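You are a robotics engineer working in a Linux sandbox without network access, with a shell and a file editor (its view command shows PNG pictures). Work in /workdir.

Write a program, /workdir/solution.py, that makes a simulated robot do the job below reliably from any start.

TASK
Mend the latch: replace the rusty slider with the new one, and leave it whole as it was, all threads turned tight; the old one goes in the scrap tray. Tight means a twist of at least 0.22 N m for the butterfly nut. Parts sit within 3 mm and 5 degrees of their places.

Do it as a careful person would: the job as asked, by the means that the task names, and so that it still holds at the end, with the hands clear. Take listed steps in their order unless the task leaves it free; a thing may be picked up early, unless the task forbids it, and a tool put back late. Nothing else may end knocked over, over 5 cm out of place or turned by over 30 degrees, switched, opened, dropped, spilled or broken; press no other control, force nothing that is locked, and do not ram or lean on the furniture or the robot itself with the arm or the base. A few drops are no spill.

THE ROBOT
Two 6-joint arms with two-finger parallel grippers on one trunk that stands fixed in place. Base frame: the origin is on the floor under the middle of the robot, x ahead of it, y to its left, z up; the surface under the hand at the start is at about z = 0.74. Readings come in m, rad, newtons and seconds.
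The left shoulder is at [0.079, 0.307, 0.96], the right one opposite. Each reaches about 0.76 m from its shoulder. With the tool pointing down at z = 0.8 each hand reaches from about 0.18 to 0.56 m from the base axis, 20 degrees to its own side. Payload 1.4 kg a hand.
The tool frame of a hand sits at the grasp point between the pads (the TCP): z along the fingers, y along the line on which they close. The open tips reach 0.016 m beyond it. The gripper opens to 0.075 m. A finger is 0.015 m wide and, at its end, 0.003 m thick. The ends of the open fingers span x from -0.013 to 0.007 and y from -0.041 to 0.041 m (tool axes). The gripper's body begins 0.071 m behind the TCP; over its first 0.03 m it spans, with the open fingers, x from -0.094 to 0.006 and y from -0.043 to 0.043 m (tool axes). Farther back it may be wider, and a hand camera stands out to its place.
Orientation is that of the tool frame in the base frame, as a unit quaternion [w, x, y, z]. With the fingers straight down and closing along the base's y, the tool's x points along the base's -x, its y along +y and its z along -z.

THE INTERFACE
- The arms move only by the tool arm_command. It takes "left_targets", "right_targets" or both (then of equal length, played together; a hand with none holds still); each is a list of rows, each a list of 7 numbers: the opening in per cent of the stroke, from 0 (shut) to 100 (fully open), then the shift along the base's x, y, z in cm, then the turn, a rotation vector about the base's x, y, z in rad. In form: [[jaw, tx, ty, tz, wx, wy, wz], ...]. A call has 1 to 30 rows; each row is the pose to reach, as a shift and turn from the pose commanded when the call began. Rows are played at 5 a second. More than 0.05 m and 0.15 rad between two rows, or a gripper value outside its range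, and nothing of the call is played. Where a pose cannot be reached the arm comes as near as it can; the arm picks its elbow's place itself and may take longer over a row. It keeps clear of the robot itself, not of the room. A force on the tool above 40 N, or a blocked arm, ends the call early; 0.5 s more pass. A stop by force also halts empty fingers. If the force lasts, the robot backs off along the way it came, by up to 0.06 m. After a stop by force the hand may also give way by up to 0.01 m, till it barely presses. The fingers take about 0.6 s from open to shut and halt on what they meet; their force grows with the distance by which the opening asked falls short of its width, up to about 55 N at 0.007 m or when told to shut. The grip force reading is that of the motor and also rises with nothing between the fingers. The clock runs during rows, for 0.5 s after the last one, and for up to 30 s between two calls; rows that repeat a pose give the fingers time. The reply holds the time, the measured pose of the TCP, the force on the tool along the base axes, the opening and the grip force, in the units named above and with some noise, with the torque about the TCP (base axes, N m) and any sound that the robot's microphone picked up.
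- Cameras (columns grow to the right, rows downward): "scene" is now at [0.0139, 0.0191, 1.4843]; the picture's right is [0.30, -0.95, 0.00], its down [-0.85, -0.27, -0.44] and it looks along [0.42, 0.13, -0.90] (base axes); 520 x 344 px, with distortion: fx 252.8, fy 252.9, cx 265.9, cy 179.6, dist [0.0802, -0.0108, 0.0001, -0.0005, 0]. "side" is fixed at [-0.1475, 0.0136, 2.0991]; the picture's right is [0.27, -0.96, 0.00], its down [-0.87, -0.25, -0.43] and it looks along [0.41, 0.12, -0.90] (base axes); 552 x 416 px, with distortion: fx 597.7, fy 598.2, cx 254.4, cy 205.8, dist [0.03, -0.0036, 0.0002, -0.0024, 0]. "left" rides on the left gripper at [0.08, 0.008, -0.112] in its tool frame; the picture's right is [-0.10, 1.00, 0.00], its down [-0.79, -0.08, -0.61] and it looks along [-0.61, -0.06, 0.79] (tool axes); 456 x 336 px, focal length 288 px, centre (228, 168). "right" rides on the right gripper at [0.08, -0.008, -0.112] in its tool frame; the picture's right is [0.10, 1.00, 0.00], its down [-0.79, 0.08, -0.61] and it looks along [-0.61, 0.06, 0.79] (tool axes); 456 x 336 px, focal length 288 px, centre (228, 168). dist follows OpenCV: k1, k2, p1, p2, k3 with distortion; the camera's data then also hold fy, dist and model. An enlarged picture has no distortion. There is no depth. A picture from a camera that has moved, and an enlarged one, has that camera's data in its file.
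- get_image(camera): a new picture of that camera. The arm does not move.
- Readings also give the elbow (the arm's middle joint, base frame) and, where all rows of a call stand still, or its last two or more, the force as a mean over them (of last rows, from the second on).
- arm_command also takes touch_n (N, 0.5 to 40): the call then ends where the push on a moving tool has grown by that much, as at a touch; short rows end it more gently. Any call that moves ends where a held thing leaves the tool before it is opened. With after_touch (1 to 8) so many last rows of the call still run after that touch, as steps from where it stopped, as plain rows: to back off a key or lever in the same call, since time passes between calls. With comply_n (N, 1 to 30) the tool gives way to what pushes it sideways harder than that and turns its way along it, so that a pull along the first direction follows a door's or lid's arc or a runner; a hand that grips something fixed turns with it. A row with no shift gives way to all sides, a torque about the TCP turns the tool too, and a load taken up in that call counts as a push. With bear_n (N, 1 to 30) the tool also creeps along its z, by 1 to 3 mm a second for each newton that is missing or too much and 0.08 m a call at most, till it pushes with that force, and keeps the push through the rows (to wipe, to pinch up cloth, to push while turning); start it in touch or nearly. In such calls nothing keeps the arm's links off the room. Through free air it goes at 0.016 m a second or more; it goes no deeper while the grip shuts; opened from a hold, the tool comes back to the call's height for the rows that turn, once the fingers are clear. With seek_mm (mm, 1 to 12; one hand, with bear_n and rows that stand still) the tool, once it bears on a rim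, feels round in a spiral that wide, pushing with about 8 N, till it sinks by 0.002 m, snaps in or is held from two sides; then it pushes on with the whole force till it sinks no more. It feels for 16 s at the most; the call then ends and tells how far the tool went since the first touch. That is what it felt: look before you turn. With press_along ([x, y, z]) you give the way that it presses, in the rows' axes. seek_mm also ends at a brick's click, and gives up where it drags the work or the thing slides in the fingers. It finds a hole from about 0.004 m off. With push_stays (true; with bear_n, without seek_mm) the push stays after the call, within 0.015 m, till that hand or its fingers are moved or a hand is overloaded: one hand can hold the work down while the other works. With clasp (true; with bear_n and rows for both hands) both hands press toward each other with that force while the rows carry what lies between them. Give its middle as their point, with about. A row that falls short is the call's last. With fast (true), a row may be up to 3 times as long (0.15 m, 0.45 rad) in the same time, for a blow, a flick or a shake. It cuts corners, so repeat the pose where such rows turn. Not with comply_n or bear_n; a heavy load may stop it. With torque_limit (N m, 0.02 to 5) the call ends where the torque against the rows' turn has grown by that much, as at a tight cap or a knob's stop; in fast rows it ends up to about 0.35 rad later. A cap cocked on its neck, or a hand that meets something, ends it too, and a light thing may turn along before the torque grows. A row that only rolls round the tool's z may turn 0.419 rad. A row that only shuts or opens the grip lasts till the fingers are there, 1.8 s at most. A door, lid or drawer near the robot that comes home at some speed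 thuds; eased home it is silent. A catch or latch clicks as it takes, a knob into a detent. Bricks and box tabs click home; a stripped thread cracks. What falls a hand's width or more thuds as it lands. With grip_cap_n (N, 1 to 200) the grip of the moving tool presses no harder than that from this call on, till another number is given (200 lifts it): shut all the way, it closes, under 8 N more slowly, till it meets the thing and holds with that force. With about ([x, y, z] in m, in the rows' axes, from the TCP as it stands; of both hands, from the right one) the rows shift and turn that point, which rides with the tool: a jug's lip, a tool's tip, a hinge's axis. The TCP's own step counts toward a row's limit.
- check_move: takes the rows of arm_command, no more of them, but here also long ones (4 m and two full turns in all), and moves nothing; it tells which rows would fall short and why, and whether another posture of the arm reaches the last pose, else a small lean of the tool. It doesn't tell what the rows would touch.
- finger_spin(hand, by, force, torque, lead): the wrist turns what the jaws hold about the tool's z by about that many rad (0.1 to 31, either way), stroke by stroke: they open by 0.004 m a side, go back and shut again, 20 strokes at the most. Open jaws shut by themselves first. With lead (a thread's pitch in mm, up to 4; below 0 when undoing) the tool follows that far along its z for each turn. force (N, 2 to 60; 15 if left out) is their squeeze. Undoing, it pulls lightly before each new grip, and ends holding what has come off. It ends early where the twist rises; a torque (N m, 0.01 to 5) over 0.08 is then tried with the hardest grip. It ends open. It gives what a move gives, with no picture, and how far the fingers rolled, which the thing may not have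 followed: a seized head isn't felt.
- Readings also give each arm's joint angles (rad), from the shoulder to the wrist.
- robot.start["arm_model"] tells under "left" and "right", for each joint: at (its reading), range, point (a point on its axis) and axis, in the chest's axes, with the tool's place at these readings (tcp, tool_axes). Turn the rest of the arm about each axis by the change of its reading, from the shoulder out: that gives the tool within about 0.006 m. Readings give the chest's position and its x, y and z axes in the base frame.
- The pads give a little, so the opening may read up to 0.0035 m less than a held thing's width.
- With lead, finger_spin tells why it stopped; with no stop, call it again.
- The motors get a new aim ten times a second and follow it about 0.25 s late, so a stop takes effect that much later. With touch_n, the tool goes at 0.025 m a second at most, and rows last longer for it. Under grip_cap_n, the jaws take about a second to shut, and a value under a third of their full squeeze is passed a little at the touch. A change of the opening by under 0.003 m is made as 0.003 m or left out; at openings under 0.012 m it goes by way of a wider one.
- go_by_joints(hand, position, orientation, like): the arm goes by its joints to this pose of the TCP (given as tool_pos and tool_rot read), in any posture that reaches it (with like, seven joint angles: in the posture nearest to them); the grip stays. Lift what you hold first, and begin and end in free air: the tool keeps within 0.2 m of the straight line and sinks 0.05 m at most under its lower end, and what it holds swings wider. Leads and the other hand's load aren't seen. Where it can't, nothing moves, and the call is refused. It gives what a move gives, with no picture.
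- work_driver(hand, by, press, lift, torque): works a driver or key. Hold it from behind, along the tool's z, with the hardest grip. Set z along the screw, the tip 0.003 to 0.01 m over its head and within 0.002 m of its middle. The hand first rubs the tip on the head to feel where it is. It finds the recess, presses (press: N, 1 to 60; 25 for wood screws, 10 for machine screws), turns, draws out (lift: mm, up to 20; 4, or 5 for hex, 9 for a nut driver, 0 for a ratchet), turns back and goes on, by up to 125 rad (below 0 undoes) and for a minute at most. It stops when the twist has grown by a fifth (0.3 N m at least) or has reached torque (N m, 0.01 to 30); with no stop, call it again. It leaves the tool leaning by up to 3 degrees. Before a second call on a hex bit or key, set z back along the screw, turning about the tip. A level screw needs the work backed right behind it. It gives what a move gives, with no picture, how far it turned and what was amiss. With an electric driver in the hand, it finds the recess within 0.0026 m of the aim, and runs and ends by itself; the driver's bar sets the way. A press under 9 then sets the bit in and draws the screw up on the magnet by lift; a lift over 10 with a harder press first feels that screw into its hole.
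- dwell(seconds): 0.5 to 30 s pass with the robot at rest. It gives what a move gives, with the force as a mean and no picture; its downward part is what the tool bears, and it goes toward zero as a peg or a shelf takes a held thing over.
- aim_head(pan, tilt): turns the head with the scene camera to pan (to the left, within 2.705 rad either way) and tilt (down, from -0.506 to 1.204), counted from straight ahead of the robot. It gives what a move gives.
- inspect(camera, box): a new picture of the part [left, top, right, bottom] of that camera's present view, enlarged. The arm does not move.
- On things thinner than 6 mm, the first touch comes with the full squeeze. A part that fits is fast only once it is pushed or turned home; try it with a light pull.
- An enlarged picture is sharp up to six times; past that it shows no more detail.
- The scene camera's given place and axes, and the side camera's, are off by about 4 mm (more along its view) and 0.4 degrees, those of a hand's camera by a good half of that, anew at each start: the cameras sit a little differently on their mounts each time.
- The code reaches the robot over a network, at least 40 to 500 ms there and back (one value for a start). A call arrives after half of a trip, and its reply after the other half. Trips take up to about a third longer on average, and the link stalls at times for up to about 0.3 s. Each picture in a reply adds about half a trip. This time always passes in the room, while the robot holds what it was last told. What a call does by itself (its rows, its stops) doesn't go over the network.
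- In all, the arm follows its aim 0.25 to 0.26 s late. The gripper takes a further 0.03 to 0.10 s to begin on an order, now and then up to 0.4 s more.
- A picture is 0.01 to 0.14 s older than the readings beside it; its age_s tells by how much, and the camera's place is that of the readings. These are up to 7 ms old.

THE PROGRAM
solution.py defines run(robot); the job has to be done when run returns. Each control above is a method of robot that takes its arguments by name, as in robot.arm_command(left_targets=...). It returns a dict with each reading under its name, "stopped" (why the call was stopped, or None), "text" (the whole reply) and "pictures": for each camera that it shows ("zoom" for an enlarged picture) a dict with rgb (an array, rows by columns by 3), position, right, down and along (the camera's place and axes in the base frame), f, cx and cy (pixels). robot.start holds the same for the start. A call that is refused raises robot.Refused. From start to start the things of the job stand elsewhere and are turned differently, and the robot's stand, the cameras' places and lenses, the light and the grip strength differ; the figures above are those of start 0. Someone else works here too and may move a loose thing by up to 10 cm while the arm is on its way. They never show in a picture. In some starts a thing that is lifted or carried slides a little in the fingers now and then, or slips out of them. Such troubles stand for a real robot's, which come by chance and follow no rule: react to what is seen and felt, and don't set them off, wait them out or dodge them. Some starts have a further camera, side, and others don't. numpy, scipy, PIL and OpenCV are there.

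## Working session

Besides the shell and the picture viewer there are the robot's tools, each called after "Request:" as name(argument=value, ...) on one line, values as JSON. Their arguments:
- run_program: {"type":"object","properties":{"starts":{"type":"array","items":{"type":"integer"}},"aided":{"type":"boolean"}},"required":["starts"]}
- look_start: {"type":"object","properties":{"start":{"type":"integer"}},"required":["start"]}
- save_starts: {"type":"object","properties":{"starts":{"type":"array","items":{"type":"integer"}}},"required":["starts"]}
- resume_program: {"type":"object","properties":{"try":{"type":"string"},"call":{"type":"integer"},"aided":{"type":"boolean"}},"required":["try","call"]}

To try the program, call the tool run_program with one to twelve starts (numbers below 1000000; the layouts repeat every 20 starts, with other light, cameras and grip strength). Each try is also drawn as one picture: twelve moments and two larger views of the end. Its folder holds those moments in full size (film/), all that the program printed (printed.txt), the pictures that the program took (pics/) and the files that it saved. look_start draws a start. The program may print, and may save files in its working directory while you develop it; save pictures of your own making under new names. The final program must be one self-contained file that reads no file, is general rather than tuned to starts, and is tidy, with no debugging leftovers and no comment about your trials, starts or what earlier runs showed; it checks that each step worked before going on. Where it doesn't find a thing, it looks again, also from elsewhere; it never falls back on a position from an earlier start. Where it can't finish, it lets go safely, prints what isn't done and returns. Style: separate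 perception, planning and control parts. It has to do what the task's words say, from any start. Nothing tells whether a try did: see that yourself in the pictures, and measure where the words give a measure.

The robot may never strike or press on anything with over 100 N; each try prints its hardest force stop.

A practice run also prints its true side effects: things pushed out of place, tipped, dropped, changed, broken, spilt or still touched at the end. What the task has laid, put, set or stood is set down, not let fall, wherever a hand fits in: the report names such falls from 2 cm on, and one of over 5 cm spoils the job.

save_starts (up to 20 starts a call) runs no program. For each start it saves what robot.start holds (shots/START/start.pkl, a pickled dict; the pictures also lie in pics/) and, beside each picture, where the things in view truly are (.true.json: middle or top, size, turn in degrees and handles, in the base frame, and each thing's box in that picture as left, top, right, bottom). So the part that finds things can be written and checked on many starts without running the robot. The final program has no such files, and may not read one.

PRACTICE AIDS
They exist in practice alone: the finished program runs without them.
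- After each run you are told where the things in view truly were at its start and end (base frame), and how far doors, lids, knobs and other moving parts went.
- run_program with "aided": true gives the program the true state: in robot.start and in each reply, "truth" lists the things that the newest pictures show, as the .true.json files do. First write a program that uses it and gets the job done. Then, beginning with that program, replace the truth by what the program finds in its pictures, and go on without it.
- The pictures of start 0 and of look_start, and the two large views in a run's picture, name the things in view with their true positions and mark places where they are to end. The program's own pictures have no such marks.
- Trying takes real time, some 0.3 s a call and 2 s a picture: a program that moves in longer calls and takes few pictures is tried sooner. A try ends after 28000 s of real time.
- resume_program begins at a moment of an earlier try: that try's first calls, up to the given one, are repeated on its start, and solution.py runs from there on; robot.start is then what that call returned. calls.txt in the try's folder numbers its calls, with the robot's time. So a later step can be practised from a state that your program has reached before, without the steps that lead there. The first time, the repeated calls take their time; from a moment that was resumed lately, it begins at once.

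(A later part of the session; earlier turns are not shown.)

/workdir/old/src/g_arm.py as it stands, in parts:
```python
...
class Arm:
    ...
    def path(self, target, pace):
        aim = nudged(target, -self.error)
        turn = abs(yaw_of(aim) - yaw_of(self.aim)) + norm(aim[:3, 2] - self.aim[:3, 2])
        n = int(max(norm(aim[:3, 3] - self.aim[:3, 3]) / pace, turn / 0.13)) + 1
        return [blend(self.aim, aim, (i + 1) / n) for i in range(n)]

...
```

```bash
cd /workdir; md5sum solution.py runs/034_start212/solution.py; python3 - <<'EOF'
import cv2,glob,numpy as np,os
rows=[]
for s in (212,213,5321):
    al=sorted(glob.glob(f'/workdir/runs/034_start{s}/pics/*.png'))
    sc=[f for f in al if 'scene' in f][1:]
    print(s,[os.path.basename(f) for f in sc])
    ims=[cv2.resize(cv2.imread(f)[70:290,130:440],(400,284),interpolation=cv2.INTER_CUBIC) for f in sc[:3]]
    f=al[al.index(sc[1])-1]; print(f)
    ims.insert(1,cv2.resize(cv2.imread(f),(400,284)))
    rows.append(np.hstack(ims))
cv2.imwrite('/tmp/m.png',np.vstack(rows))
EOF
```

```text
60647c4b6ab1c7c8bdc66e3f0e267da9  solution.py
60647c4b6ab1c7c8bdc66e3f0e267da9  runs/034_start212/solution.py
212 ['011_scene.png', '129_scene.png', '165_scene.png', '340_scene.png']
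/workdir/runs/034_start212/pics/122_left.png
213 ['011_scene.png', '114_scene.png', '340_scene.png']
/workdir/runs/034_start213/pics/110_left.png
5321 ['011_scene.png', '163_scene.png', '336_scene.png']
/workdir/runs/034_start5321/pics/158_left.png
```

View /tmp/m.png

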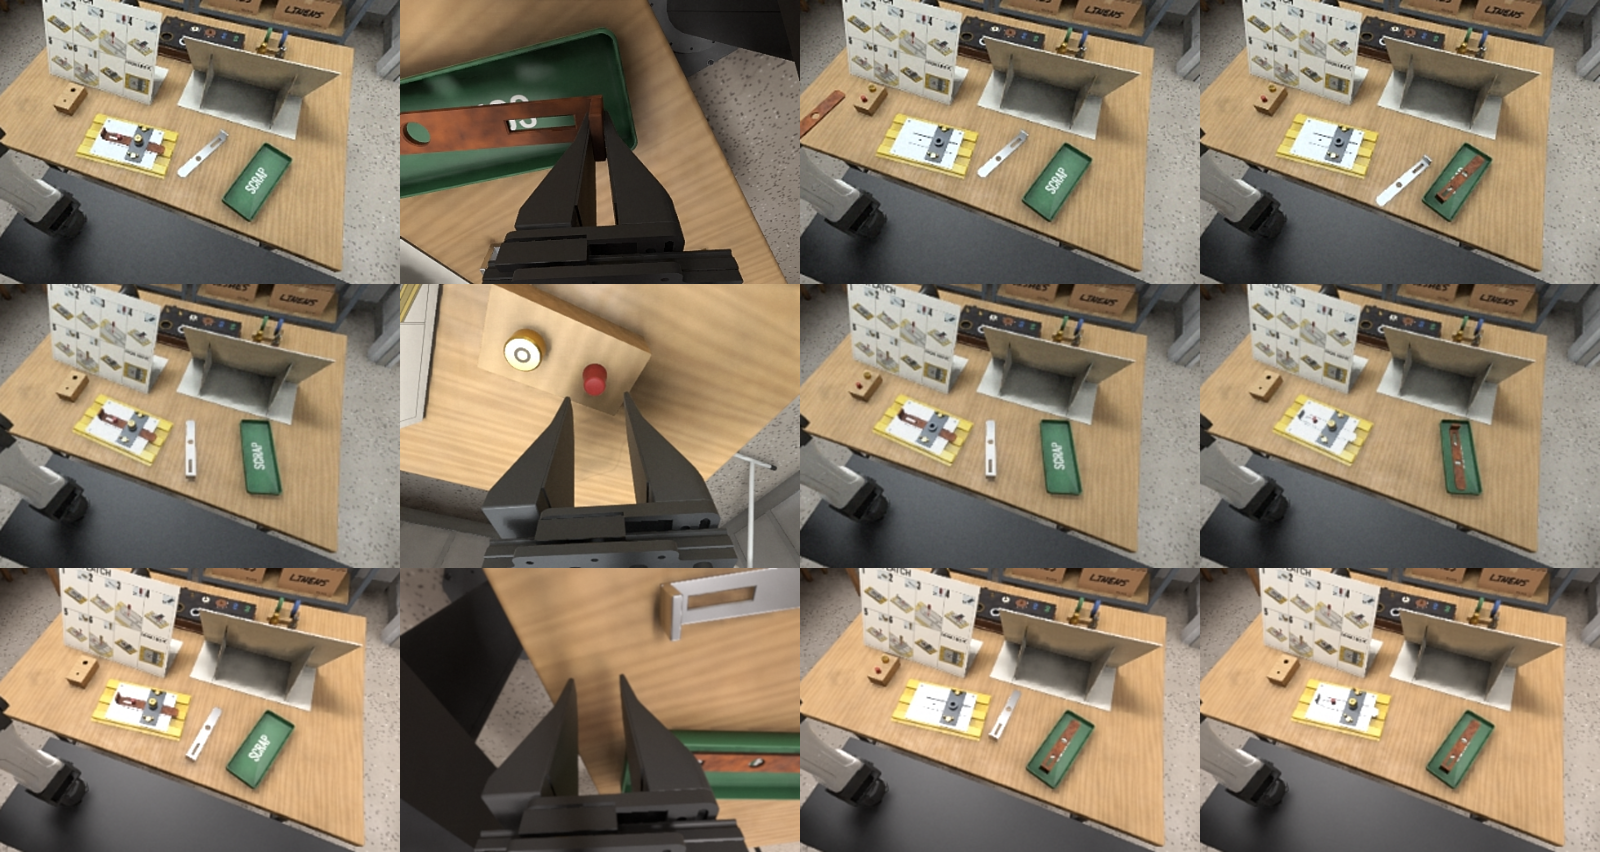

